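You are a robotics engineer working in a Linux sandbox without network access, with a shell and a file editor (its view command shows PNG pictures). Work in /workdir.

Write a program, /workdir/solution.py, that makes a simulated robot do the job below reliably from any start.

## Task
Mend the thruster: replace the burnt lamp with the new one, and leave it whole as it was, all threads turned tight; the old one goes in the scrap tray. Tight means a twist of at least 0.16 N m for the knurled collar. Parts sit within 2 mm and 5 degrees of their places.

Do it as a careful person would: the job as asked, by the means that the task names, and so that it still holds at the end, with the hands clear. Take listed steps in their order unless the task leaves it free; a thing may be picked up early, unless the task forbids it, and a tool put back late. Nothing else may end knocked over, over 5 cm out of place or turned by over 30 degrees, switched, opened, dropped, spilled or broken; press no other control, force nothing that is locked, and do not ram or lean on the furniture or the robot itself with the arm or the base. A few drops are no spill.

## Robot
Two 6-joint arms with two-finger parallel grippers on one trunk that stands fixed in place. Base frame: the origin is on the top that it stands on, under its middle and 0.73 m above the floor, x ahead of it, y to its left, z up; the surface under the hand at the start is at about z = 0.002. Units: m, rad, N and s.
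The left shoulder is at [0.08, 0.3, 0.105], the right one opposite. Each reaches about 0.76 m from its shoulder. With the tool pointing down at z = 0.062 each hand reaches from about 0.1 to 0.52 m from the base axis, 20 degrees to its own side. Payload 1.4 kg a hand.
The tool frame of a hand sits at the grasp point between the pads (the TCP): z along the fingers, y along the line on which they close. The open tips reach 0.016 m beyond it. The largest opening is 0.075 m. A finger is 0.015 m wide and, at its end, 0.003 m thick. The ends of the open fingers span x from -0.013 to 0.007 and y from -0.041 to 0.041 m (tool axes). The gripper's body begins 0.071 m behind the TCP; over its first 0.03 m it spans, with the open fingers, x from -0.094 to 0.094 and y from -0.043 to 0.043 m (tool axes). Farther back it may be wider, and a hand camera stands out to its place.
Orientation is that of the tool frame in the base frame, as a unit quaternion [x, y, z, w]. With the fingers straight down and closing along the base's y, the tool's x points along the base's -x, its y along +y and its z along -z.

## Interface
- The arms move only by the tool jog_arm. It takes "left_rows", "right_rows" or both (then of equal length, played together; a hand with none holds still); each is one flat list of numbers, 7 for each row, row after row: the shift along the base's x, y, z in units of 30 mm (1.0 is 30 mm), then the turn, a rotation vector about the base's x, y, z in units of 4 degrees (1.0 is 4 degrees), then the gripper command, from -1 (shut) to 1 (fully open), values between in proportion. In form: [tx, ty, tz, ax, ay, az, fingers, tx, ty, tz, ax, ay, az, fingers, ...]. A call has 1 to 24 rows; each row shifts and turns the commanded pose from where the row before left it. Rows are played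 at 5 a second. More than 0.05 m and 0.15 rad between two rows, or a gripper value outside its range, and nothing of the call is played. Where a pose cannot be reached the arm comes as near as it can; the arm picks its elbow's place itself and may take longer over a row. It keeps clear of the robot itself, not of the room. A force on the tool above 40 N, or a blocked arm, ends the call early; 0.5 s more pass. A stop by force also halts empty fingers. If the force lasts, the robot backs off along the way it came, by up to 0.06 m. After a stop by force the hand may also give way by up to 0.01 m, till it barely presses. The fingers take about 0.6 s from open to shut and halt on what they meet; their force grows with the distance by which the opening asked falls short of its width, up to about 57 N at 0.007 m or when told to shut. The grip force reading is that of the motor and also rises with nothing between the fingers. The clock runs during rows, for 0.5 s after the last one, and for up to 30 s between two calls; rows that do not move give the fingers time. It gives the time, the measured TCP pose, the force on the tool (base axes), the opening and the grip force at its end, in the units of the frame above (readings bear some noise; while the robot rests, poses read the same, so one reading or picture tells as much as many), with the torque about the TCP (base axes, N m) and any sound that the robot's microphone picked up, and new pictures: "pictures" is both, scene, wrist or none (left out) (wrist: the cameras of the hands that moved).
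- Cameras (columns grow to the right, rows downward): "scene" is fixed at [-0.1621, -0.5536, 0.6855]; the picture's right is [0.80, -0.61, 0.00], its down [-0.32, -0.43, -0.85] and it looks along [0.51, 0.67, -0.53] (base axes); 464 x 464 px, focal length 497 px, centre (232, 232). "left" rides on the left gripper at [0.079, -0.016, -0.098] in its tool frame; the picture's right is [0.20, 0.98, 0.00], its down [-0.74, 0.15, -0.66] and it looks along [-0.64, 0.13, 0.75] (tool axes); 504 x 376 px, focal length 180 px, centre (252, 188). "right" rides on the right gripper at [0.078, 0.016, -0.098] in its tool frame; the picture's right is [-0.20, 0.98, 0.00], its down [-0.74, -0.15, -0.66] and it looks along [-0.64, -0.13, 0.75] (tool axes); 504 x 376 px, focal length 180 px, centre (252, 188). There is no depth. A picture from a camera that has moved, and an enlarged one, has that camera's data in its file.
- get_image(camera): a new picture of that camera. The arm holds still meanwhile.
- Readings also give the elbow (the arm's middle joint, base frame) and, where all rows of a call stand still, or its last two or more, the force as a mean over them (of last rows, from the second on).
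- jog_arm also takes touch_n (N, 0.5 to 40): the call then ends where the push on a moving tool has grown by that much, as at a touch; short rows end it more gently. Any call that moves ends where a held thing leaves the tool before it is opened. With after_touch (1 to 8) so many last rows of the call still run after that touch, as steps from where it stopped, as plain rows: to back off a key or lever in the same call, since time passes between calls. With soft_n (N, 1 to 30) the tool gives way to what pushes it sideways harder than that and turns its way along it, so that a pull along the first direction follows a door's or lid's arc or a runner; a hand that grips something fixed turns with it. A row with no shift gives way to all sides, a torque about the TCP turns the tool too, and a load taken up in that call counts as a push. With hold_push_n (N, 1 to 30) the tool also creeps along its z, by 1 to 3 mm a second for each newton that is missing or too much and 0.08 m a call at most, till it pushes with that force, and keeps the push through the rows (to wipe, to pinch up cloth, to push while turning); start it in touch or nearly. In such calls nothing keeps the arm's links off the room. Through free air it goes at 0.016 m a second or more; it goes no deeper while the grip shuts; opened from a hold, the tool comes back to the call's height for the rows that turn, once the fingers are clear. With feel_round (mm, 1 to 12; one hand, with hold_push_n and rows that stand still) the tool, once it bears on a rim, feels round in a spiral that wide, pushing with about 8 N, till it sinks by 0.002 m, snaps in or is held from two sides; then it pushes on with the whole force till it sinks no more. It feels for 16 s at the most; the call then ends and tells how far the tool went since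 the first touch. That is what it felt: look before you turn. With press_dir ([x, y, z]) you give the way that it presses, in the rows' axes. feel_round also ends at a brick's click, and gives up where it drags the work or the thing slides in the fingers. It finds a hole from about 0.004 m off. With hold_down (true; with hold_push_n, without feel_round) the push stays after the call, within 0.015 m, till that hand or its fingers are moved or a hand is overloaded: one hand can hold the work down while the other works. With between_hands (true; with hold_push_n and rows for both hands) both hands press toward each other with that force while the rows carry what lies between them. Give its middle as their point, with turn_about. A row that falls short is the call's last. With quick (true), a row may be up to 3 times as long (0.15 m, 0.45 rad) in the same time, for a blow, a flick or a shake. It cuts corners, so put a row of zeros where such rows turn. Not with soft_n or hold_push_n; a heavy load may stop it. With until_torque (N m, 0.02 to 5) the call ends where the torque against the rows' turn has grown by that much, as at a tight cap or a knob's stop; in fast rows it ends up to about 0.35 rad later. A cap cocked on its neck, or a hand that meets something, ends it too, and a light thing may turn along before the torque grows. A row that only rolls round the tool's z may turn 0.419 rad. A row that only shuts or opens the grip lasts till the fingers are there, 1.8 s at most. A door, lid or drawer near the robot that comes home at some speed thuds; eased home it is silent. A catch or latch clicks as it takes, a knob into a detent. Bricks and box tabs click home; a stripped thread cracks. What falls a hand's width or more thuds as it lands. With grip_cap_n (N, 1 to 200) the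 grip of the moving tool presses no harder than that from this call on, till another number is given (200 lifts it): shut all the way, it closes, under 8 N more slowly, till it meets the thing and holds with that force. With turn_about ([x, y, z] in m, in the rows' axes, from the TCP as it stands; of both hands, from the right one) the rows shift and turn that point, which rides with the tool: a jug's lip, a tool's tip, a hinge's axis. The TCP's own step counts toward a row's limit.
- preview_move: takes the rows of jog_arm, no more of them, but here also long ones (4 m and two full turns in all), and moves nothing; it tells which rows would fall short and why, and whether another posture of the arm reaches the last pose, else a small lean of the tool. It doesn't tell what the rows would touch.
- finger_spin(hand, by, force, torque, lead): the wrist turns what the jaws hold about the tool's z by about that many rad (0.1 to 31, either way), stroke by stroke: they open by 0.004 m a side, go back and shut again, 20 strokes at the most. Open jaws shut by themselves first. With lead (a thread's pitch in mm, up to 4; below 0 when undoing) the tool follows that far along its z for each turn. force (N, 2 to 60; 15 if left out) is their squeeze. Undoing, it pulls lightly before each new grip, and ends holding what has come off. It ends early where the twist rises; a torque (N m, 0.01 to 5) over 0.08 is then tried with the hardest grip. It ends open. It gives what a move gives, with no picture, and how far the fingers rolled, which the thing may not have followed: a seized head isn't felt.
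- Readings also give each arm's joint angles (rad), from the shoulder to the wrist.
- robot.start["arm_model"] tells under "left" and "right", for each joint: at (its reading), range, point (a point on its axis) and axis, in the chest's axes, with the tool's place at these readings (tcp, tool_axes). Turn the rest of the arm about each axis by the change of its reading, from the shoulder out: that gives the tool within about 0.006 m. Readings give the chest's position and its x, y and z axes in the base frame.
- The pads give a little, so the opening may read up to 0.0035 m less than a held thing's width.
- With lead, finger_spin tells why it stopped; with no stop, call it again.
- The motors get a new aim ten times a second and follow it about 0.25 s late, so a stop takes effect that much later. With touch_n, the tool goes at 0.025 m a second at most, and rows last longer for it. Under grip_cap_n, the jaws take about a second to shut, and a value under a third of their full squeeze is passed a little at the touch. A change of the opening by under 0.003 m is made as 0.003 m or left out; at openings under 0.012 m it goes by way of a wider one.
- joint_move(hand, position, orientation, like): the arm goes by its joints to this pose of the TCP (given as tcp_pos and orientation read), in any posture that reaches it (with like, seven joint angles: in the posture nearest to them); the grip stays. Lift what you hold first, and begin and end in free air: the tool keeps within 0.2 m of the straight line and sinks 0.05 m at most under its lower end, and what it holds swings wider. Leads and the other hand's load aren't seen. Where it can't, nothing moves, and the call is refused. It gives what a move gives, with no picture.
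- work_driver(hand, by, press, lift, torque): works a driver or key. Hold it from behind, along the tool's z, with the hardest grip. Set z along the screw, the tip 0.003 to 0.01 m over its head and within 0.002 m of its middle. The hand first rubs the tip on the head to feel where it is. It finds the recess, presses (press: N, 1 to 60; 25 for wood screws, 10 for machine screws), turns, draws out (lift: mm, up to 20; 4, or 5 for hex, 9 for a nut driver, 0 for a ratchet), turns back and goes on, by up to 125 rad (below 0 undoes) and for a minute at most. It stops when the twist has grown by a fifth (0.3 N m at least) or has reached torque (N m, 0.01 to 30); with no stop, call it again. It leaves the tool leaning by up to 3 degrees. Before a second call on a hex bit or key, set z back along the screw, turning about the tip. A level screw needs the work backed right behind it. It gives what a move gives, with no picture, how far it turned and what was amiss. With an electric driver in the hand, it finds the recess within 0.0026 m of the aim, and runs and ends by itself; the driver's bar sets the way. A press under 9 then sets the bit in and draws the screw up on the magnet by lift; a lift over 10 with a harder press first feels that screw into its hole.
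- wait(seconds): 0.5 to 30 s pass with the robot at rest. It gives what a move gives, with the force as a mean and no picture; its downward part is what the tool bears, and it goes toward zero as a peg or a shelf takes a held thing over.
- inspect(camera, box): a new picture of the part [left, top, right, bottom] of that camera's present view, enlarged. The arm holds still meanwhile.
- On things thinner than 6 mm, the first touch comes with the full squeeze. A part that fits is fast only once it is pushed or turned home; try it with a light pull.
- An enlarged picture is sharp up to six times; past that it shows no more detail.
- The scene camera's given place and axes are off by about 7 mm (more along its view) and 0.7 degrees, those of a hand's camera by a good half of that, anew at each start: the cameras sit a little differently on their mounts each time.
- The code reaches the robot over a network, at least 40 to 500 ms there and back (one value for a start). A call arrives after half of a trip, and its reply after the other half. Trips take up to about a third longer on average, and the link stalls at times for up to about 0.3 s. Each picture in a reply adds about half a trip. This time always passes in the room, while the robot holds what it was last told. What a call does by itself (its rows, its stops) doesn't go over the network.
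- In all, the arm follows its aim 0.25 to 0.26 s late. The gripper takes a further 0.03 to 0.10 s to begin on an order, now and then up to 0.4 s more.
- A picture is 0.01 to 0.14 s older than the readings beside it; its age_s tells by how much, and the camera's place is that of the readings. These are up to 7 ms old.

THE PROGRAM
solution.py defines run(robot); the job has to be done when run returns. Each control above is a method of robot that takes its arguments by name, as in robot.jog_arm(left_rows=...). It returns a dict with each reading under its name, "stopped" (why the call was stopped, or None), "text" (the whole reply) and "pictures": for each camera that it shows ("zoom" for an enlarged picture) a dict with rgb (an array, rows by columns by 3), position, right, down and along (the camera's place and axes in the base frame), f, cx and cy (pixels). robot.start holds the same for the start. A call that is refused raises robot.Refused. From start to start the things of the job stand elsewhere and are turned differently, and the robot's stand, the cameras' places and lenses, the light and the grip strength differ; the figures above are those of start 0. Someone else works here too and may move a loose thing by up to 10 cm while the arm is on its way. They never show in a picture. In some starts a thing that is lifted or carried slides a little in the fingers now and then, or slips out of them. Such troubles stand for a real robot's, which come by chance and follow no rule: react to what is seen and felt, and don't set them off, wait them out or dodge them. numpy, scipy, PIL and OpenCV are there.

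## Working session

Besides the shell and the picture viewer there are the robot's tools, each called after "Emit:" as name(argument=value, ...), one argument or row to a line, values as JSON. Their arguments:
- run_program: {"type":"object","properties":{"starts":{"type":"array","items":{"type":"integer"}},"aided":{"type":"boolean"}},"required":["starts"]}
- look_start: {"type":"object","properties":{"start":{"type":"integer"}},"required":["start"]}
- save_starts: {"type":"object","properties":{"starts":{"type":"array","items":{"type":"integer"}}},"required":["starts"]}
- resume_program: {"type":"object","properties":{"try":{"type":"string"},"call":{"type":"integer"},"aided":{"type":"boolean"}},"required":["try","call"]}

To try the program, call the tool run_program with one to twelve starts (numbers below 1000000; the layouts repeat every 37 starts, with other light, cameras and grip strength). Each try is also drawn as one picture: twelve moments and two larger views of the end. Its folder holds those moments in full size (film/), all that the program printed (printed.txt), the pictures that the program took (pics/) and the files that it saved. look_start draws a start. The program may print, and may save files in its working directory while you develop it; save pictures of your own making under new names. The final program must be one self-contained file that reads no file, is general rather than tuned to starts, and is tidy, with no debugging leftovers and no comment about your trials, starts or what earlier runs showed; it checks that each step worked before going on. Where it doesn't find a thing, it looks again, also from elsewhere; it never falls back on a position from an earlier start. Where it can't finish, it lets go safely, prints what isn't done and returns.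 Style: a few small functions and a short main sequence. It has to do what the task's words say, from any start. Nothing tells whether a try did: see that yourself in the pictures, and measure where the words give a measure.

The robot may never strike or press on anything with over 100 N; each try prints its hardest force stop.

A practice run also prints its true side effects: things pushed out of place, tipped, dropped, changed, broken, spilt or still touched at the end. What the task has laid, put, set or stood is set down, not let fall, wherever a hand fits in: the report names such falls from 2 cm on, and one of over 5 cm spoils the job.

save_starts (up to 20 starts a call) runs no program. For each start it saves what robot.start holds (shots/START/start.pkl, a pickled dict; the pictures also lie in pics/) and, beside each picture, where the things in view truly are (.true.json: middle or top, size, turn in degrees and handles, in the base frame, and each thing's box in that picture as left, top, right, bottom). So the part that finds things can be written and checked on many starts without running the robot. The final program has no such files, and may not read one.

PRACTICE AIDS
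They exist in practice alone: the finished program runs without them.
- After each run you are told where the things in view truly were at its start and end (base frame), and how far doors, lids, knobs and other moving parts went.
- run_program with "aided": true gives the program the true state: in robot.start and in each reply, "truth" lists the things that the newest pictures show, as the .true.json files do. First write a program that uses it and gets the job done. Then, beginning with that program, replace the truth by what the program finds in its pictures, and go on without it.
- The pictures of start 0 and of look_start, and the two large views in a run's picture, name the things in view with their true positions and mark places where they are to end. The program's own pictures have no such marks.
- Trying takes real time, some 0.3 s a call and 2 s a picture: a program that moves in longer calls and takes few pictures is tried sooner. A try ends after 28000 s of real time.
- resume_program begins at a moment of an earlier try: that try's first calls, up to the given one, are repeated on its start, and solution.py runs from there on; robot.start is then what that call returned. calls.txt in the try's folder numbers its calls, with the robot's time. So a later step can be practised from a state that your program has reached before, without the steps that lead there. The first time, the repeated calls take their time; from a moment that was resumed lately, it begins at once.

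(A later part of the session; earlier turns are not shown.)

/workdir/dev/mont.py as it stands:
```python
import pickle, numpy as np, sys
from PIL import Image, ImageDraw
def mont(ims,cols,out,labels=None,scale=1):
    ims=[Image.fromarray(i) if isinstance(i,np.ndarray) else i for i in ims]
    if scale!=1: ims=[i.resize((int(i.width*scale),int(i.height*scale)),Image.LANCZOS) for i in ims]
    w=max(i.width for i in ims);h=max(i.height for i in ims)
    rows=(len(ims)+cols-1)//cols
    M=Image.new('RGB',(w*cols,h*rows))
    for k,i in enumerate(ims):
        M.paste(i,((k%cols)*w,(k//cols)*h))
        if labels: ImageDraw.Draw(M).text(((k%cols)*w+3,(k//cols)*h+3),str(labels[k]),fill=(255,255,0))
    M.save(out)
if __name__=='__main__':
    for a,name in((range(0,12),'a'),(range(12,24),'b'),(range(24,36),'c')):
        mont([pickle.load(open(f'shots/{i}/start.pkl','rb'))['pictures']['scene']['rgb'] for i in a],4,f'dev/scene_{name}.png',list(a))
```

```bash
cd /workdir; sed -n 820,1200p dev/prog.py
```

```text
    """Finds the camera's place on the hand, the thruster, the new lamp, the tray and the bare mat."""
    hand, sightings, eye = bench.hand, [], None
    hand.move(hand.stance(np.r_[hand.pose[:2, 3], 0.195], lean=np.radians(20)))
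    for count, view in enumerate(bench.lookouts(), 1):
        if "neck" not in bench.at:
            bench.spot_thruster(view, "head")
        if "new lamp" not in bench.at:
            bench.spot(view, "new lamp")
        if bench.tray is None:
            bench.tray = tray_in(view)
        eye = hand.find_eye(sightings)
        if count > 3 and eye is not None and bench.tray is not None and {"neck", "new lamp"} <= set(bench.at):
            hand.mount = frame(eye, CAMERA_AXES)
            hand.look()
            return
    raise Trouble("not all of them are to be seen")


def look_again(bench, name):
    """Searches for a part that is not where it was. If the thruster still stands there, but without it, it may have
    come away inside the part that covered it, so that one is moved."""
    if name not in bench.stack:
        return bench.search(name)
    before = bench.place("neck")
    bench.search_thruster()
    if name in COVERS and apart(before, bench.place("neck")) < 0.008:
        bench.lose(name)
        carry(bench, COVERS[name], park)


def close_in(bench, name, grasp):
    """Brings the open fingers round a part, looking at it on the way."""
    hand, part, axis = bench.hand, PARTS[name], bench.at[name][:3, 2]
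    grasp, clear = moved(grasp, -bench.place(name)), part.height + 0.008 - part.grip
    over = lambda rise: moved(grasp, bench.place(name) + UP * rise)
    hand.travel(over(max(0.04, clear + 0.015)))
    hand.grip(2 * part.radius + 0.018)
    for rise, reach in ((clear, 0.014), (0.004, 0.006), (0, 0.005)):
        hand.look()
        if not bench.measure(name, reach, loose=name == "collar" or name not in bench.stack):
            hand.move(moved(hand.pose, UP * 0.02))
            look_again(bench, name)
            raise Missed("it has moved")
        if axis @ bench.at[name][:3, 2] < 0.96:
            raise Missed("it lies otherwise than it seemed")
        hand.move(over(rise), 0.01) if rise else hand.settle(over(0))


def shut_on(bench, name, force=20):
    hand, radius = bench.hand, PARTS[name].radius
    hand.grip(0, force)
    if not 1.5 * radius < hand.width < 2 * radius + 0.004:
        hand.grip(hand.width + 0.013)
        bench.lose(name)
        raise Missed("the fingers haven't shut on it")
    bench.held, bench.hold, hand.held_width = name, np.linalg.inv(hand.pose) @ bench.at[name], hand.width


def let_go(bench):
    name, bench.held = bench.held, None
    bench.at[name] = bench.hand.pose @ bench.hold
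    bench.hand.grip(bench.hand.width + 0.013)


def stroke_span(bench):
    """How far the hand can swing each way while it holds the collar."""
    hand, place = bench.hand, bench.seat("collar") + UP * (THREAD + 0.01)
    spans = np.radians([60, 50, 40, 30])
    return next((a for a in spans if all(hand.can_reach(hand.stance(place, s)) for s in (-a, a))), spans[-1])


def regrip(bench, spin, force=20):
    """Lets go of the collar, swings back and grips it anew. Returns how far it stands above its seat."""
    hand = bench.hand
    let_go(bench)
    axes = hand.stance(bench.place("collar"), spin)[:3, :3] @ hand.pose[:3, :3].T
    hand.swing(bench.place("collar"), Rot.from_matrix(axes).as_rotvec()[2])
    hand.look()
    if not bench.measure("collar", 0.008, frame([*bench.place("neck")[:2], bench.place("collar")[2]]), loose=True):
        raise Trouble("the collar can't be made out on the neck")
    bench.move_thruster(bench.place("collar"))
    hand.settle(hand.stance(bench.place("collar") + UP * PARTS["collar"].grip, spin), 0.001)
    shut_on(bench, "collar", force)
    return bench.place("collar")[2] - bench.seat("collar")[2]


def unscrew(bench):
    """Turns the collar, stroke by stroke, till a light pull lifts it."""
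    hand, span, force = bench.hand, stroke_span(bench), 20
    close_in(bench, "collar", hand.stance(bench.place("collar") + UP * PARTS["collar"].grip, -span))
    shut_on(bench, "collar", force)
    height = bench.place("collar")[2] - bench.seat("collar")[2]
    for _ in range(30):
        near_end = height + 0.002 * span / np.pi > THREAD - 0.0001
        hand.swing(bench.place("collar"), 2 * span, 0.003, **{"until_torque": 0.25} if near_end else {})
        if near_end and hand.steer(moved(hand.pose, UP * 0.007), 0.002) < 0.002:
            hand.swing(bench.place("collar"), -span)
            return
        before, height = height, regrip(bench, -span, force)
        force = 20 if height > before + 0.0002 else 35
    raise Trouble("the collar doesn't come off")


def lift(bench):
    hand, name = bench.hand, bench.held
    goal = bench.carrying(bench.place(name)) if name in bench.stack else hand.pose
    if hand.steer(moved(goal, UP * 0.035 + 0.012 * bench.outward(name)), 0.005) > 0.01:
        raise Trouble(f"the {name} is stuck")
    bench.stack = [other for other in bench.stack if other != name]
    bench.see_held()


def hover(bench, place):
    """Carries the held part over a place on the bench. Returns what the camera sees there."""
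    bench.hand.travel(bench.hand.stance(place + UP * 0.095, bench.best_spin(place)))
    return bench.hand.look()


def set_down(bench, place, spin, lean=None):
    """Lowers the held part onto a level top, upright unless the hand's lean is given."""
    hand, name, part = bench.hand, bench.held, PARTS[bench.held]

    def over(rise):
        pose = bench.carrying(place, spin, lean)
        return moved(pose, resting(part, place, (pose @ bench.hold)[:3, :3])[:3, 3] - place + UP * rise)

    hand.travel(over(0.02))
    hand.look()
    bench.see_held()
    if hand.steer(over(-0.002), 0.005) > 0.009:
        raise Trouble(f"something is in the way of the {name}")
    let_go(bench)
    hand.move(moved(hand.pose, UP * 0.05), 0.012)
    hand.look()
    axis = bench.at[name][:3, 2]
    rest = min(np.radians([0, *part.rests]), key=lambda angle: abs(angle - tilt(bench.at[name])))
    guess = resting(part, place, turn(UP * np.arctan2(axis[1], axis[0])) @ turn([0, rest, 0]))
    if not bench.measure(name, 0.012, guess, rest > 0, [bench.at[name], *toppled(part, place)]):
        bench.lose(name)


def bare_spot(bench, choose):
    """Carries the held part over the free spot that choose picks, having seen that it is still bare."""
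    while True:
        place = choose(bench.free_spots())
        view, near = hover(bench, place), apart(PLAN, place) < 0.028
        if view.sample(view.mat(), PLAN + UP * MAT_Z)[near].mean() > 0.93:
            return place
        bench.bare[near] = False


def park(bench):
    """Stands the held part on the bare mat."""
    place = bare_spot(bench, lambda spots: spots[0])
    set_down(bench, place, bench.best_spin(place))


def grasp_across(bench, name):
    """The grasp across a part, however it lies, from which the hand can turn it farthest toward upright."""
    hand, axis = bench.hand, bench.at[name][:3, 2]
    middle = bench.place(name) + axis * min(PARTS[name].profile[:, 1].max() / 2, 0.012)
    middle[2] = max(middle[2], level(PARTS[name], bench.at[name]) + 0.012)
    grasps = [hand.stance(middle, spin, lean) @ frame([0.012 * max(-lean, 0), 0, 0.005])
              for spin in np.radians(range(-120, 121, 10)) for lean in LEANS[1:-1]]
    hinge = np.cross(UP, bench.outward(name))
    grasps += [frame(middle + UP * 0.01 * angle, turn(angle * hinge)) @ moved(grasp, -middle)
               for angle in (0.18, 0.36) for grasp in grasps if hinge.any()]
    ups = [hand.stance(middle, 0, lean)[2, :3] for lean in LEANS[1:-1]]
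    merit = lambda grasp: 200 * min(bench.ease(grasp), 0.008) + max(ups @ grasp[:3, :3].T @ axis) + 0.01 * tilt(grasp)
    square = (grasp for grasp in grasps if abs(axis @ grasp[:3, 1]) < (0.2 if hinge.any() else 0.1))
    for grasp in sorted(square, key=merit, reverse=True):
        if bench.ease(grasp) > -0.008 and not hand.meets_body(grasp):
            return grasp
    raise Trouble(f"the hand can't get at the {name}")


def relocate(bench, name):
    """Takes a part that lies awkwardly to a free spot, and lays it down as near upright as the hand's lean allows."""
    hand, part = bench.hand, PARTS[name]
    close_in(bench, name, grasp_across(bench, name))
    shut_on(bench, name)
    lift(bench)

    def laying(place, spin, lean):
        axes = (hand.stance(place, spin, lean) @ bench.hold)[:3, :3]
        return bench.carrying(resting(part, place, axes)[:3, 3], spin, lean)

    def shortfall(lean):
        pose = laying(PLAN[0, 0] + UP * MAT_Z, 0, lean)
        rests, too_low = np.radians([0, *part.rests]), apply(pose, HULL)[:, 2].min() < 0.01
        return min(rests + 2 * abs(rests - tilt(pose @ bench.hold))) + 9 * too_low

    def merit(berth):
        place, spin = berth
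        next_grasp = hand.stance(place + UP * 0.01, spin, -np.clip(lean, -0.69, 0.69))
        return 10 * min(bench.ease(laying(place, spin, lean)), 0.01) + min(bench.ease(next_grasp), 0.01)

    def best_berth(spots):
        return max(((place, spin) for place in spots for spin in np.radians(range(-100, 101, 20))), key=merit)

    lean = min(LEANS, key=shortfall)
    place, spin = best_berth([bare_spot(bench, lambda spots: best_berth(spots[::len(spots) // 40 + 1])[0])])
    if bench.ease(laying(place, spin, lean)) < -0.008:
        raise Trouble(f"there is no room to right the {name}")
    set_down(bench, place, spin, lean)


def pick_up(bench, name):
    if name not in bench.at:
        bench.search(name)
    place, slant = bench.place(name), tilt(bench.at[name])
    grasp = bench.hand.stance(place + UP * PARTS[name].grip, bench.best_spin(place))
    cramped = bench.by_plate(name, place) and (slant > 0.2 or bench.ease(grasp) < 0)
    if name not in bench.stack and (slant > 0.5 or cramped or bench.hand.meets_body(grasp)):
        relocate(bench, name)
        raise Missed("it lay awkwardly")
    if name == "collar" and name in bench.stack:
        unscrew(bench)
    else:
        close_in(bench, name, grasp)
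        shut_on(bench, name)
    lift(bench)


def hover_over_tray(bench):
    for _ in range(4):
        tray = tray_in(hover(bench, bench.tray))
        if tray is None:
            bench.search_tray()
            continue
        shift, bench.tray = apart(tray, bench.tray), tray
        if shift < 0.015:
            return
    raise Trouble("the scrap tray can't be reached")


def scrap(bench):
    """Stands the held part in the tray and checks that it is there."""
    name = bench.held
    hover_over_tray(bench)
    set_down(bench, bench.tray, bench.best_spin(bench.tray))
    if name not in bench.at:
        bench.search(name)
    if apart(bench.place(name), bench.tray) > 0.04:
        raise Missed("it is not in the tray")


def see_thruster(bench):
    """Measures the neck, or the dome where that hides it."""
    name = "dome" if "dome" in bench.stack else "neck"
    if not bench.measure(name, 0.012):
        bench.search_thruster()
        return False
    if name == "neck" or apart(bench.place(name), bench.place("neck")) > 0.002:
        bench.move_thruster(bench.place(name))
    return True


def lower_onto_neck(bench, rest):
    """Lowers the held part along the neck's axis till its foot rests so far over the neck's top.
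    Where it catches, the next try aims a little to one side; where that doesn't help, it is put by for a new grip."""
    hand, name = bench.hand, bench.held
    clear, near = APPROACH[name]
    for tries in range(6):
        aside = 0.00015 * tries * np.array([np.cos(2.4 * tries), np.sin(2.4 * tries), 0])
        over = lambda height: bench.carrying(bench.place("neck") + aside + UP * height)
        hand.travel(over(clear))
        hand.look()
        if not bench.see_held():
            break
        if see_thruster(bench):
            hand.settle(over(clear), 0.0012)
            hand.steer(over(near + 0.002), 0.003)
            hand.settle(over(near), 0.0005, watch=True)
            if hand.steer(over(rest - 0.002), 0.003, patience=5) < 0.004:
                return
            hand.steer(over(clear), 0.006)
    park(bench)
    raise Missed("it needs a better grip")


def mount(bench):
    """Seats the held part on the thruster and checks that it is centred."""
    hand, name = bench.hand, bench.held
    lower_onto_neck(bench, PARTS[name].seat)
    let_go(bench)
    hand.move(moved(hand.pose, UP * 0.045), 0.01)
    hand.look()
    if not bench.measure(name, guess=frame(bench.seat(name))) or apart(bench.place(name), bench.place("neck")) > 0.002:
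        bench.lose(name)
        raise Missed("it is not on its seat")
    bench.stack.append(name)


def nip_up(bench, span, idle, twists):
    """Turns the collar in small steps, noting the twists. Returns whether it has come firmly to its stop."""
    for _ in range(int(2 * span / 0.07)):
        bench.hand.swing(bench.place("collar"), -0.07)
        twists.append(bench.hand.torque - idle)
        if np.sum(np.array(twists) > 0.33) > 1 or np.sum(np.array(twists) > 0.2) > 6:
            return True
    return False


def screw_on(bench):
    """Sets the held collar on the thread and turns it tight."""
    hand, span, height = bench.hand, stroke_span(bench), THREAD
    lower_onto_neck(bench, PARTS["collar"].seat + THREAD)
    bench.stack.append("collar")
    bench.at["collar"] = hand.pose @ bench.hold
    hand.swing(bench.place("collar"), -span, until_torque=0.25)
    idle, twists = [hand.torque], []
    for _ in range(30):
        height = regrip(bench, span, 20 if height > 0.002 else 35)
        if height > 0.0011:
            hand.swing(bench.place("collar"), -2 * span, -0.002, until_torque=0.25)
            idle.append(hand.torque)
        elif nip_up(bench, span, np.median(idle), twists):
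            let_go(bench)
            hand.move(moved(hand.pose, UP * 0.06), 0.01)
            return
    raise Trouble("the collar doesn't turn tight")


def carry(bench, name, deliver):
    """Picks a part up and delivers it; begins again where it has moved, slipped or come to sit askew."""
    for _ in range(12):
        try:
            pick_up(bench, name)
            return deliver(bench)
        except Missed as miss:
            print(f"Once more for the {name}: {miss}.")
            if bench.held:
                bench.held = None
                bench.lose(name)
    raise Trouble(f"the {name} keeps getting away")


def withdraw(bench):
    """Sets down what the hand still carries and takes it clear of the work."""
    hand = bench.hand
    if bench.held and bench.held not in bench.stack:
        park(bench)
    hand.grip(hand.width + 0.013)
    hand.move(moved(hand.pose, UP * 0.03), 0.012)
    hand.move(hand.overhead(hand.pose), 0.012)


def attempt(bench, what, step, *arguments):
    try:
        step(bench, *arguments)
    except (Trouble, Missed, bench.hand.robot.Refused) as trouble:
        print(f"Can't {what}: {trouble}.")
        return False
    return True


STEPS = [
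    ("find the thruster, the new lamp and the scrap tray", survey),
    ("take the collar off", carry, "collar", park),
    ("take the dome off", carry, "dome", park),
    ("take the cage off", carry, "cage", park),
    ("put the burnt lamp in the scrap tray", carry, "burnt lamp", scrap),
    ("put the new lamp in", carry, "new lamp", mount),
    ("put the cage back", carry, "cage", mount),
    ("put the dome back", carry, "dome", mount),
    ("screw the collar tight", carry, "collar", screw_on),
]


def run(robot):
    bench = Bench(Hand(robot))
    for number, step in enumerate(STEPS):
        if not attempt(bench, *step):
            print("Not done:", "; ".join(left[0] for left in STEPS[number:]))
            break
    attempt(bench, "take the hand clear", withdraw)
```

```bash
cd /workdir; cat dev/wrap.py; cat dev/tr.py; cat dev/sf.py
```

```text
"""dev-only: runs prog with logging"""
import sys, pickle, time, copy, functools, numpy as np
sys.path.insert(0,'/workdir/dev')
import prog as P
np.set_printoptions(precision=1,suppress=True,linewidth=250)
KNOWN={}; F=None; LOG=[]; LOOKS=[]; S=type('S',(),dict(drops=0,dropped=None,n=0,truth=None,bench=None,last=None,states={},trace=None))
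def out(*a): print(f'[{S.n}]',*a,file=F,flush=True)
def mm(p): return np.round(np.asarray(p)*1e3,1)
def truth(*names):
    return ' '.join(f"{t['name']}{t['centre']}y{t['yaw']:.0f}t{t['tilt']}" for t in S.truth or [] if 'centre' in t and any(n in t['name'] for n in names))
def tname(n): return {'new lamp':'lamp','neck':'body'}.get(n,n)
class Spy:
    def __init__(s,robot): s.robot=robot; s.start=robot.start; s.Refused=robot.Refused; S.truth=robot.start.get('truth')
    def __getattr__(s,name):
        def call(**kw):
            b=S.bench
            if name=='jog_arm' and S.drops and b and b.held and b.hand.held_width and b.held in S.which and 'until_torque' not in kw and not(b.held=='collar' and 'collar' in b.stack):
                n=len(kw['left_rows'])//7; hit=np.nonzero(S.rng.random(n)<S.p)[0]
                if len(hit):
                    S.drops-=1; j=2*(b.hand.width+.008)/.075-1
                    kw['left_rows']=kw['left_rows'][:7*hit[0]+7]+[0,0,0,0,0,0,j]*2+[0,0,0,0,0,0,-1]*5
                    kw['left_rows']=kw['left_rows'][-7*24:]
                    r=s.robot.jog_arm(**kw); S.n+=1; out('  !! DROP',b.held,'from',mm(r['left_tcp_pos']),'neck',mm(b.place('neck')),r['left_width']); S.dropped=b.held; return r
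            r=getattr(s.robot,name)(**kw); S.n+=1; S.last=r
            if name=='preview_move':
                if 'fall short' in r['text']: out('  !! preview',r['text'][:150])
                return r
            if r.get('truth'): S.truth=r['truth']; KNOWN.update({t['name']:t for t in S.truth if 'centre' in t})
            S.elbow=max(getattr(S,'elbow',0),r.get('left_elbow',[0,0])[1])
            ex=[l for l in r['text'].split('\n') if l and not l.startswith(('t:','left_','right_','chest','left joints allow','right joints allow','head pan','truth')) and 'times; it has' not in l and not l.startswith(('hardest press','stops so far')) and l!='taken']
            if ex or r['stopped']: out(f'  !! {name}:',r['stopped'] or '',*ex, 'w',r['left_width'])
            if S.trace is not None and name=='jog_arm': S.trace.append(r)
            return r
        return call
def hook(owner,name):
    def deco(f):
        orig=getattr(owner,name); setattr(owner,name,lambda *a,**k:f(orig,*a,**k))
    return deco
@hook(P,'fit_part')
def _(o,view,profile,guesses,reach,others,loose):
    T,sc=o(view,profile,guesses,reach,others,loose); b=S.bench; guess=guesses[0]
    LOG.append(dict(n=S.n,name=S.name,view=view,guess=guess,guesses=guesses,reach=reach,others=others,loose=loose,T=T,sc=sc,held=b.held,tool=b.hand.pose,width=b.hand.width,truth=S.truth))
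    extra=''
    if b.held==S.name: H=np.linalg.inv(b.hand.pose)@T; extra=f'hold{mm(H[:3,3])}{np.degrees(np.arcsin(H[:2,2]))}'
    out(f'   fit {S.name} {mm(T[:3,3])}',f'd{mm(T[:3,3]-guess[:3,3])}' if len(guesses)==1 else f'x{len(guesses)}',f'tilt{np.degrees(P.tilt(T)):.0f}@{np.degrees(np.arctan2(T[1,2],T[0,2])):.0f}' if loose else '',f'sc{sc:.2f}',extra); return T,sc
@hook(P,'right_way_round')
def _(o,view,name,pose):
    r=o(view,name,pose)
    if r is not pose: out('   !! flipped')
    return r
@hook(P,'set_down')
def _(o,b,place,spin,lean=None):
    out('   set_down',mm(place),round(np.degrees(spin)),lean and round(np.degrees(lean))); return o(b,place,spin,lean)
@hook(P,'grasp_across')
def _(o,b,name):
    g=o(b,name); out('   grasp across',mm(g[:3,3]),'z',g[:3,2].round(2),'ease',mm(b.ease(g)),truth(tname(name))); return g
@hook(P.Bench,'measure')
def _(o,b,name,*a,**k): S.name=name; return o(b,name,*a,**k)
@hook(P.Hand,'look')
def _(o,h):
    before=h.pose; v=o(h); d=P.gap(before,h.pose); LOOKS.append(dict(n=S.n,view=v,truth=S.truth,q=h.q,bias=h.bias,origin=h.origin))
    if not v.sure or np.abs(d[:3]).max()>0.004: out('   look',v.sure,mm(d[:3]),np.degrees(d[3:]),'bias',np.degrees(h.bias))
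    return v
@hook(P.Hand,'find_eye')
def _(o,h,s): e=o(h,s); out('   eye',None if e is None else mm(e-P.CAMERA_AT)); return e
@hook(P,'tray_in')
def _(o,v): e=o(v); out('   tray',None if e is None else mm(e)); return e
@hook(P.Bench,'best_spin')
def _(o,b,p):
    s=o(b,p)
    if p[2]<0.05: out('   spin',round(np.degrees(s)),'at',mm(p),'ease',mm(b.ease(b.hand.stance(p+P.UP*.005,s))))
    return s
@hook(P.Hand,'steer')
def _(o,h,pose,*a,**k):
    S.trace=[]; left=o(h,pose,*a,**k); tr,S.trace=S.trace,None; t=[]
    for r in tr[-12:]:
        e=mm(h.arm.pose(h.arm.joints(P.frame(r['left_tcp_pos'],P.Rot.from_quat(r['left_orientation']).as_matrix()),h.q)+h.bias)[:3,3]-pose[:3,3]); t.append(f"({e[0]},{e[1]},{e[2]}|{r['left_force'][2]:.0f})")
    out('   steer',len(tr),'left',mm(left),*t); return left
@hook(P.Hand,'settle')
def _(o,h,pose,*a,**k):
    S.trace=[]; first=mm(h.pose[:3,3]-pose[:3,3]); o(h,pose,*a,**k); tr,S.trace=S.trace,None; t=[]
    if len(tr)<5: return
    for r in tr:
        e=mm(h.arm.pose(h.arm.joints(P.frame(r['left_tcp_pos'],P.Rot.from_quat(r['left_orientation']).as_matrix()),h.q)+h.bias)[:3,3]-pose[:3,3]); t.append(f"({e[0]},{e[1]},{e[2]}|{r['left_force'][2]:.0f})")
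    out('   settle',len(tr),first,*t,np.degrees(P.gap(h.pose,pose)[3:]))
@hook(P,'nip_up')
def _(o,b,span,idle,tw):
    S.trace=[]; ok=o(b,span,idle,tw); tr,S.trace=S.trace,None
    out('   nip',ok,'idle',round(idle,2),*[r['left_ft_torque'][2] for r in tr],truth('collar','body')); return ok
for fn in('shut_on','let_go'):
    @hook(P,fn)
    def _(o,b,*a,fn=fn,**k):
        name=b.held or a[0]; T=b.hand.torque; o(b,*a,**k); out(f'  {fn} {name} w{b.hand.width} T{T}',truth(tname(name),*(['body'] if name=='collar' else [])))
def state(b):
    return dict(n=S.n,bench={k:copy.deepcopy(v) for k,v in b.__dict__.items() if k!='hand'},hand={k:copy.deepcopy(v) for k,v in b.hand.__dict__.items() if k!='robot'})
def topple(b,name,times=1,twist=0):
    """dev only: lays a part on its side (or upside down) and forgets it"""
    h=b.hand; part=P.PARTS[name]; out('TOPPLE',name,times)
    for k in range(times):
        T=b.at[name]; axis=T[:3,2]; mid=b.place(name)+axis*min(part.profile[:,1].max()/2,.012); mid[2]=max(mid[2],.014)
        gs=[h.stance(mid,s,l)@P.frame([.012*max(-l,0),0,.005]) for s in np.radians(range(-120,121,10)) for l in np.radians([-40,40])]
        ups=np.array([h.stance(mid,0,l)[2,:3] for l in np.radians([-40,40])])
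        g=max((g for g in gs if abs(axis@g[:3,1])<.1),key=lambda g:200*min(b.ease(g),.008)-min(ups@g[:3,:3].T@axis))
        out('   dev grasp ease',mm(b.ease(g)))
        P.close_in(b,name,g); P.shut_on(b,name); P.lift(b)
        lean=max(np.radians([-40,40]),key=lambda l:P.tilt(h.stance(mid,0,l)@b.hold))
        if name in('dome','collar') and k==0: lean*=1.2 if name=='collar' else 1.05
        sp=b.free_spots(); sp=sp[::len(sp)//40+1]
        last=k==times-1
        lay=lambda p,s:b.carrying(P.resting(part,p,(h.stance(p,s,lean)@b.hold)[:3,:3])[:3,3],s,lean)
        spins=np.radians([twist] if last and twist is not None and lean>0 else [-90,90])
        p,s=max(((p,s) for p in sp for s in spins),key=lambda x:10*min(b.ease(lay(*x)),.01)+(0 if last else min(b.ease(h.stance(x[0]+P.UP*.008,x[1],-np.clip(lean,-.69,.69))),.01)))
        P.hover(b,p); P.set_down(b,p,s,lean)
        if name not in b.at: b.search(name)
    out('TOPPLED',truth(tname(name))); b.lose(name)
@hook(P.Bench,'search')
def _(o,b,name):
    try: o(b,name)
    finally:
        if getattr(S,'first_truth',None): S.first_truth(b)
        out('  !! searched',name,mm(b.place(name)) if name in b.at else None,round(np.degrees(P.tilt(b.at[name]))) if name in b.at else '',truth(tname(name)))
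@hook(P.Bench,'search_thruster')
def _(o,b):
    try: o(b)
    finally: out('  !! searched thruster',mm(b.place('neck')),truth('body'))
FULL={'collar':'knurled collar','dome':'thruster dome','cage':'vane cage','new lamp':'lamp','burnt lamp':'burnt lamp'}
def drop_trials(b,names,radii=(.03,.08)):
    """dev only: lets parts fall beside the thruster and has the program fetch them"""
    h=b.hand; gone=set(); rng=np.random.default_rng()
    for k,name in enumerate(names):
        if name in gone: continue
        def let_fall(b):
            a=rng.uniform(0,2*np.pi); r=rng.uniform(*radii); p=b.place('neck')*[1,1,0]+[r*np.cos(a),r*np.sin(a),P.TRAVEL_Z]
            h.travel(h.stance(p)); b.held=None; h.grip(h.width+.013); b.lose(name); KNOWN.pop(FULL[name],None)
        try:
            P.carry(b,name,let_fall); S.states[20+k]=state(b); out('DROPPED',20+k,name); n0=S.n; first=[]
            def first_truth(b):
                t=KNOWN.get(FULL[name]); body=KNOWN['thruster body']
                if t and not first: first.append(f"r{P.apart(t['centre'],body['centre'])*1e3:.0f} {t['centre']} t{t['tilt']}")
            S.first_truth=first_truth
            try: P.carry(b,name,P.park); res='ok'
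            except (P.Trouble,P.Missed) as e:
                res=f'FAIL {e}'; gone.add(name)
                if b.held: h.grip(h.width+.013); b.held=None
                h.move(h.overhead(h.pose),.012)
            first_truth(b); t=KNOWN.get(FULL[name],{}); body=KNOWN['thruster body']
            out('TRIAL',20+k,name,*first,'->',res,f'calls {n0}+{S.n-n0}','end tilt',t.get('tilt'),'body',body['centre'][:2],body['yaw'],body['tilt'])
        except (P.Trouble,P.Missed) as e: out('TRIAL setup failed',name,e); return
        finally: S.first_truth=None
def shove(b):
    """dev only: pretends that the thruster stood elsewhere"""
    a=np.random.default_rng().uniform(0,6.28); b.move_thruster(b.place('neck')+.04*np.array([np.cos(a),np.sin(a),0])); out('SHOVED')
def run(robot,resume=None,stop=None,then=None,before={},drops=0,p=1/150,which=tuple(P.PARTS)):
    """resume=(run folder, step number)"""
    global F
    S.drops,S.p,S.which,S.rng=drops,p,which,np.random.default_rng()
    F=open('trace.txt','w'); spy=Spy(robot); t0=time.time(); steps=list(P.STEPS); first=0; LOG.clear(); LOOKS.clear(); KNOWN.clear(); S.n=0; S.states={}; S.elbow=0
    def staged(i,st):
        def go(b,*a):
            S.bench=b; S.states[i]=state(b); out(f'STEP {i}',st[0],f'real {time.time()-t0:.0f}s',truth('body'))
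            if i in before: before[i](b); S.states[i+10]=state(b); out(f'STEP {i+10}')
            return st[1](b,*a)
        return (st[0],go,*st[2:])
    Bench,Hand=P.Bench,P.Hand
    if resume:
        first=resume[1]%10 if resume[1]<20 else 4; d=pickle.load(open(f'/workdir/runs/{resume[0]}/states.pkl','rb'))[resume[1]]; S.n=d['n']
        h=Hand.__new__(Hand); h.held_width=0; h.__dict__.update(d['hand']); h.robot=spy; h.arm.used=np.array([1,1,0,1,1,1,1],bool); h.read(robot.start)
        b=Bench(h); b.__dict__.update(d['bench']); P.Hand=lambda r:h; P.Bench=lambda h:b; S.bench=b
    P.STEPS=[staged(i,s) for i,s in enumerate(steps)][first:stop]
    try:
        if then: then(S.bench)
        else: P.run(spy)
        out('END',f'real {time.time()-t0:.0f}s','elbow',S.elbow,'corner',mm(S.bench.corners()),truth('body','lamp','cage','dome','collar','tray'))
    finally:
        P.STEPS=steps; P.Bench,P.Hand=Bench,Hand
        pickle.dump(S.states,open('states.pkl','wb')); pickle.dump(LOG,open('fits.pkl','wb')); pickle.dump(LOOKS,open('looks.pkl','wb'))
"""short digest of traces: tr.py prefix [starts]"""
import sys,glob,re
for d in sorted(glob.glob(f'/workdir/runs/{sys.argv[1]}*')):
    if len(sys.argv)>2 and d.split('start')[-1] not in sys.argv[2:]: continue
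    print('==',d.split('/')[-1]); low={}; last=None
    for l in open(d+'/trace.txt'):
        l=l.rstrip()
        m=re.search(r'fit (.+?) \[.*sc(\S+)',l)
        h=re.search(r'hold\[(.*?)\]',l)
        if 'shut_on' in l: last=None
        if h and float(m[2])>=0.4:
            z=float(h[1].split()[2]); plan={'collar':19.9,'dome':24.7,'cage':20.8}.get(m[1],27.1)
            if abs(z-(plan if last is None else last))>(3 if last is None else 1.5): print('   slid?',last,l[:140])
            last=z
        if m:
            sc=float(m[2])
            if sc>=0.4: low[m[1]]=min(low.get(m[1],1),sc)
            elif sc>0.37 or 'hold' in l: print(l[:130])
        elif 'END' in l: pass
        elif 'nip True' in l: print(re.sub('thruster |knurled |scrap |vane ','',re.sub(r'idle (\S+) .*((\s\S+){9} thruster body)',r'idle \1 ..\2',l))[:330])
        elif '!! preview' in l: pass
        elif '!!' in l or 'look False' in l: print(l[:200])
        elif ' steer ' in l and float(l.split()[4])>3.5 and '|-' not in l[-8:]: print(l[:30],l[-75:])
    print('   '+open(d+'/printed.txt').read()[-600:])
"""show fits: sf.py run 'expr on f' [cols scale] - overlays of logged fits"""
import sys,glob,pickle,numpy as np,cv2; sys.path.insert(0,'/workdir/dev')
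import prog as P
from mont import *
def draw(f,T=None):
    v=f['view']; im=cv2.resize(np.ascontiguousarray(v.rgb),None,fx=2,fy=2,interpolation=cv2.INTER_CUBIC)
    _,uv,_=P.trace(v,P.PARTS[f['name']].profile,f['T'] if T is None else T,f['others'])
    for u in uv: cv2.circle(im,tuple(np.round(u*2+0.5).astype(int)),1,(0,255,0),-1)
    return Image.fromarray(im)
def fits(run): return pickle.load(open(glob.glob(f'/workdir/runs/{run}*')[0]+'/fits.pkl','rb'))
if __name__=='__main__':
    L=[f for f in fits(sys.argv[1]) if eval(sys.argv[2],dict(f))][:12]
    mont([draw(f) for f in L],int(sys.argv[3]) if len(sys.argv)>3 else 3,'/workdir/dev/m.png',[f"{f['n']} {f['name']} {f['sc']:.2f}" for f in L],float(sys.argv[4]) if len(sys.argv)>4 else 0.6)
```

```bash
cd /workdir; grep -h TRIAL runs/055_start*/trace.txt | cut -c1-200; echo; cat dev/chg2.py; echo; cat dev/off.py | head -40
```

```text
[404] TRIAL 20 collar r71 [0.474, 0.345, 0.019] t20 -> FAIL the collar is nowhere to be seen calls 311+93 end tilt 20 body [0.426, 0.293] -84.0 0
[532] TRIAL 21 cage r71 [0.355, 0.289, 0.013] t0 -> ok calls 433+99 end tilt 0 body [0.426, 0.293] -84.0 0
[662] TRIAL 22 new lamp r54 [0.413, 0.345, 0.026] t0 -> ok calls 563+99 end tilt 0 body [0.426, 0.293] -84.0 0
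[1077] TRIAL 24 cage r104 [0.417, 0.189, 0.013] t166 -> ok calls 694+383 end tilt 0 body [0.426, 0.293] -84.0 0
[1155] TRIAL 25 new lamp r84 [0.5, 0.254, 0.012] t0 -> ok calls 1107+48 end tilt 0 body [0.426, 0.293] -84.0 0
[1268] TRIAL 27 dome r183 [0.527, 0.446, 0.018] t99 -> FAIL the dome is nowhere to be seen calls 1185+83 end tilt 99 body [0.426, 0.293] -84.0 0
[645] TRIAL 20 collar r77 [0.281, 0.183, 0.018] t160 -> FAIL the collar keeps getting away calls 298+347 end tilt 0 body [0.304, 0.109] -70.0 0
[952] TRIAL 21 cage r263 [0.041, 0.094, 0.011] t180 -> FAIL the cage keeps getting away calls 675+277 end tilt 180 body [0.304, 0.109] -70.0 0
[1043] TRIAL 22 new lamp r221 [0.432, -0.071, 0.01] t0 -> ok calls 982+61 end tilt 0 body [0.304, 0.109] -70.0 0
[1109] TRIAL 25 new lamp r59 [0.245, 0.102, 0.012] t0 -> FAIL there is no room to right the new lamp calls 1071+38 end tilt 180 body [0.304, 0.109] -70.0 0
[1648] TRIAL 27 dome r144 [0.16, 0.102, 0.017] t156 -> FAIL the dome keeps getting away calls 1137+511 end tilt 180 body [0.304, 0.109] -70.0 0
[474] TRIAL 20 collar r128 [0.173, 0.046, 0.01] t180 -> ok calls 307+167 end tilt 0 body [0.219, 0.165] -100.0 0
[659] TRIAL 21 cage r103 [0.221, 0.268, 0.013] t180 -> ok calls 505+154 end tilt 0 body [0.219, 0.165] -100.0 0
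[742] TRIAL 22 new lamp r199 [0.021, 0.184, 0.01] t180 -> ok calls 691+51 end tilt 180 body [0.219, 0.165] -100.0 0
[867] TRIAL 23 collar r72 [0.214, 0.237, 0.02] t24 -> ok calls 772+95 end tilt 0 body [0.219, 0.165] -100.0 0
[1104] TRIAL 24 cage r43 [0.251, 0.137, 0.027] t0 -> ok calls 899+205 end tilt 0 body [0.192, 0.174] -89.0 0
[1198] TRIAL 25 new lamp r171 [0.021, 0.184, 0.01] t180 -> FAIL there is no room to right the new lamp calls 1137+61 end tilt 180 body [0.192, 0.174] -89.0 0
[1384] TRIAL 26 collar r61 [0.229, 0.222, 0.021] t25 -> ok calls 1277+107 end tilt 0 body [0.192, 0.174] -89.0 0
[1498] TRIAL 27 dome r79 [0.255, 0.127, 0.02] t99 -> FAIL the dome is nowhere to be seen calls 1415+83 end tilt 99 body [0.192, 0.174] -89.0 0
[407] TRIAL 20 collar r74 [0.258, 0.147, 0.018] t20 -> FAIL the collar is nowhere to be seen calls 311+96 end tilt 20 body [0.312, 0.197] -102.0 0
[451] TRIAL 21 cage r235 [0.414, -0.015, 0.014] t141 -> FAIL the hand can't get at the cage calls 442+9 end tilt 141 body [0.312, 0.197] -102.0 0
[539] TRIAL 22 new lamp r73 [0.372, 0.156, 0.012] t0 -> ok calls 483+56 end tilt 0 body [0.312, 0.197] -102.0 0
[1015] TRIAL 25 new lamp r73 [0.372, 0.156, 0.012] t0 -> FAIL the new lamp keeps getting away calls 568+447 end tilt 0 body [0.318, 0.192] -94.0 0
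[1269] TRIAL 27 dome r149 [0.185, 0.26, 0.017] t156 -> ok calls 1052+217 end tilt 0 body [0.318, 0.192] -94.0 0
[1397] TRIAL 28 dome r76 [0.253, 0.232, 0.02] t0 -> ok calls 1297+100 end tilt 0 body [0.318, 0.192] -94.0 0
[405] TRIAL 20 collar r136 [0.374, -0.018, 0.01] t180 -> FAIL something is in the way of the collar calls 310+95 end tilt 0 body [0.359, 0.117] -35.0 0
[577] TRIAL 21 cage r306 [0.648, 0.016, 0.014] t166 -> FAIL the arm was stopped on its way calls 436+141 end tilt 166 body [0.359, 0.117] -35.0 0
[702] TRIAL 22 new lamp r42 [0.329, 0.146, 0.026] t0 -> ok calls 606+96 end tilt 0 body [0.359, 0.117] -35.0 0
[835] TRIAL 25 new lamp r70 [0.371, 0.186, 0.012] t0 -> ok calls 732+103 end tilt 0 body [0.359, 0.117] -35.0 0
[1105] TRIAL 27 dome r101 [0.303, 0.201, 0.02] t99 -> FAIL the dome is nowhere to be seen calls 864+241 end tilt 99 body [0.359, 0.117] -35.0 0
[419] TRIAL 20 collar r79 [0.483, 0.142, 0.01] t0 -> ok calls 296+123 end tilt 0 body [0.409, 0.114] -71.0 0
[512] TRIAL 21 cage r124 [0.532, 0.133, 0.013] t0 -> ok calls 450+62 end tilt 0 body [0.409, 0.114] -71.0 0
[600] TRIAL 22 new lamp r188 [0.444, -0.071, 0.01] t0 -> ok calls 544+56 end tilt 0 body [0.409, 0.114] -71.0 0
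[725] TRIAL 23 collar r65 [0.458, 0.071, 0.02] t23 -> FAIL the collar is nowhere to be seen calls 632+93 end tilt 23 body [0.409, 0.114] -71.0 0
[957] TRIAL 24 cage r232 [0.41, 0.346, 0.013] t166 -> ok calls 755+202 end tilt 0 body [0.409, 0.114] -71.0 0
[1039] TRIAL 25 new lamp r77 [0.333, 0.127, 0.012] t0 -> ok calls 990+49 end tilt 0 body [0.409, 0.114] -71.0 0
[1210] TRIAL 27 dome r121 [0.291, 0.141, 0.019] t156 -> FAIL the dome is nowhere to be seen calls 1069+141 end tilt 180 body [0.409, 0.114] -71.0 0

import sys,glob,pickle,re,numpy as np; sys.path.insert(0,'/workdir/dev')
import prog as P
for d in sorted(glob.glob('/workdir/runs/04[6-9]*')+glob.glob('/workdir/runs/05[01]*')):
    try: tr=open(d+'/trace.txt').read()
    except: continue
    if 'searched' not in tr: continue
    L=pickle.load(open(d+'/looks.pkl','rb')); n1=int(re.search(r'\[(\d+)\] STEP 1',tr)[1]) if 'STEP 0' in tr else 0
    first=[l['view'] for l in L if l['n']<n1 and l['view'].sure][:-1]
    for m in re.finditer(r'\[(\d+)\]   !! searched (.+?) \[\s*(\S+)\s+(\S+)\s+(\S+)\s*\] \d+ \D+\[(.+?)\]',tr):
        n,name=int(m[1]),m[2]; t=np.array(eval(m[6])); got=np.array([float(m[3]),float(m[4])])/1e3
        if t[2]>.05 or np.linalg.norm(got-t[:2])>.025: continue
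        res=[]
        for l in L:
            v=l['view']
            if not(n-30<l['n']<=n and v.sure): continue
            f=min(first,key=lambda f:np.linalg.norm(P.gap(f.pose,v.pose)),default=None)
            if f is None or np.linalg.norm(P.gap(f.pose,v.pose))>.1: continue
            cells=(P.PLAN[...,0]<.55)&(P.PLAN[...,1]<.45); r=[]
            for v.first in (v,f):
                sp=P.coloured_spots(v,P.PARTS[name],P.MAT_Z,cells); e=P.apart(sp,got) if len(sp) else np.array([1.])
                r.append(f'{np.argmax(e<.02)}({e[np.argmax(e<.02)]*1e3:.0f})/{len(e)}' if e.min()<.02 else f'-/{len(e)}')
            res.append('>'.join(r))
        print(d[-12:],n,name,*res)

import sys,pickle,re,numpy as np; sys.path.insert(0,'/workdir/dev')
import prog as P
np.set_printoptions(precision=1,suppress=True,linewidth=200)
def load(run,k):
    d=pickle.load(open(f'/workdir/runs/{run}/states.pkl','rb'))[k]
    h=P.Hand.__new__(P.Hand); h.__dict__.update(d['hand']); b=P.Bench(h); b.__dict__.update(d['bench']); return b
def fits(run): return pickle.load(open(f'/workdir/runs/{run}/fits.pkl','rb'))
def terms(b,pose):
    hand=b.hand
    if P.apply(pose,P.HULL)[:,2].min()<0.009: return 'low'
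    if not all(map(hand.can_reach,(pose,P.moved(pose,P.UP*.035)))): return 'reach'
    low,high=(hand.arm.motors(hand.reach(s,hand.arm.home)) for s in (pose,hand.overhead(pose)))
    return np.array([b.room(pose),b.corners()[1][1]-P.ELBOW-max(low[2,1],high[2,1]),max(P.apart(low[4],b.place('neck'))-.1,3*(low[4,2]-.175))])*1e3
if __name__=='__main__':
  for run,k,name,n in(('053_start8',20,'collar',294),('053_start255',20,'collar',578),('053_start20',23,'new lamp',798),('053_start20',25,'cage',1162),('053_start27',22,'dome',765)):
    b=load(run,k); f=max([f for f in fits(run) if f['name']==name and n-3<=f['n']<=n],key=lambda f:f['sc']); b.at[name]=T=f['T']; axis=T[:3,2]
    print(run,name,T[:3,3]*1e3,'tilt',round(np.degrees(P.tilt(T))),'@',round(np.degrees(np.arctan2(axis[1],axis[0]))),'sc',round(f['sc'],2),'neck',b.place('neck')*1e3,'corners',np.array(b.corners()).ravel()*1e3,{o:(b.place(o)[:2]*1e3).round().tolist() for o in b.lying()})
    part=P.PARTS[name]; mid=T[:3,3]+axis*min(part.profile[:,1].max()/2,.012); mid[2]=max(mid[2],P.level(part,T)+.012); res=[]
    for s in range(-180,181,10):
        for l in range(-40,41,10):
            g=b.hand.stance(mid,np.radians(s),np.radians(l))@P.frame([.012*max(-np.radians(l),0),0,.005]); t=terms(b,g)
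            if not isinstance(t,str): res.append((round(t.min()),s,l,round(abs(axis@g[:3,1]),2),t.round().tolist()))
    print('  square',sorted([r for r in res if r[3]<.1])[::-1][:3]); print('  any',sorted(res)[::-1][:3])
```

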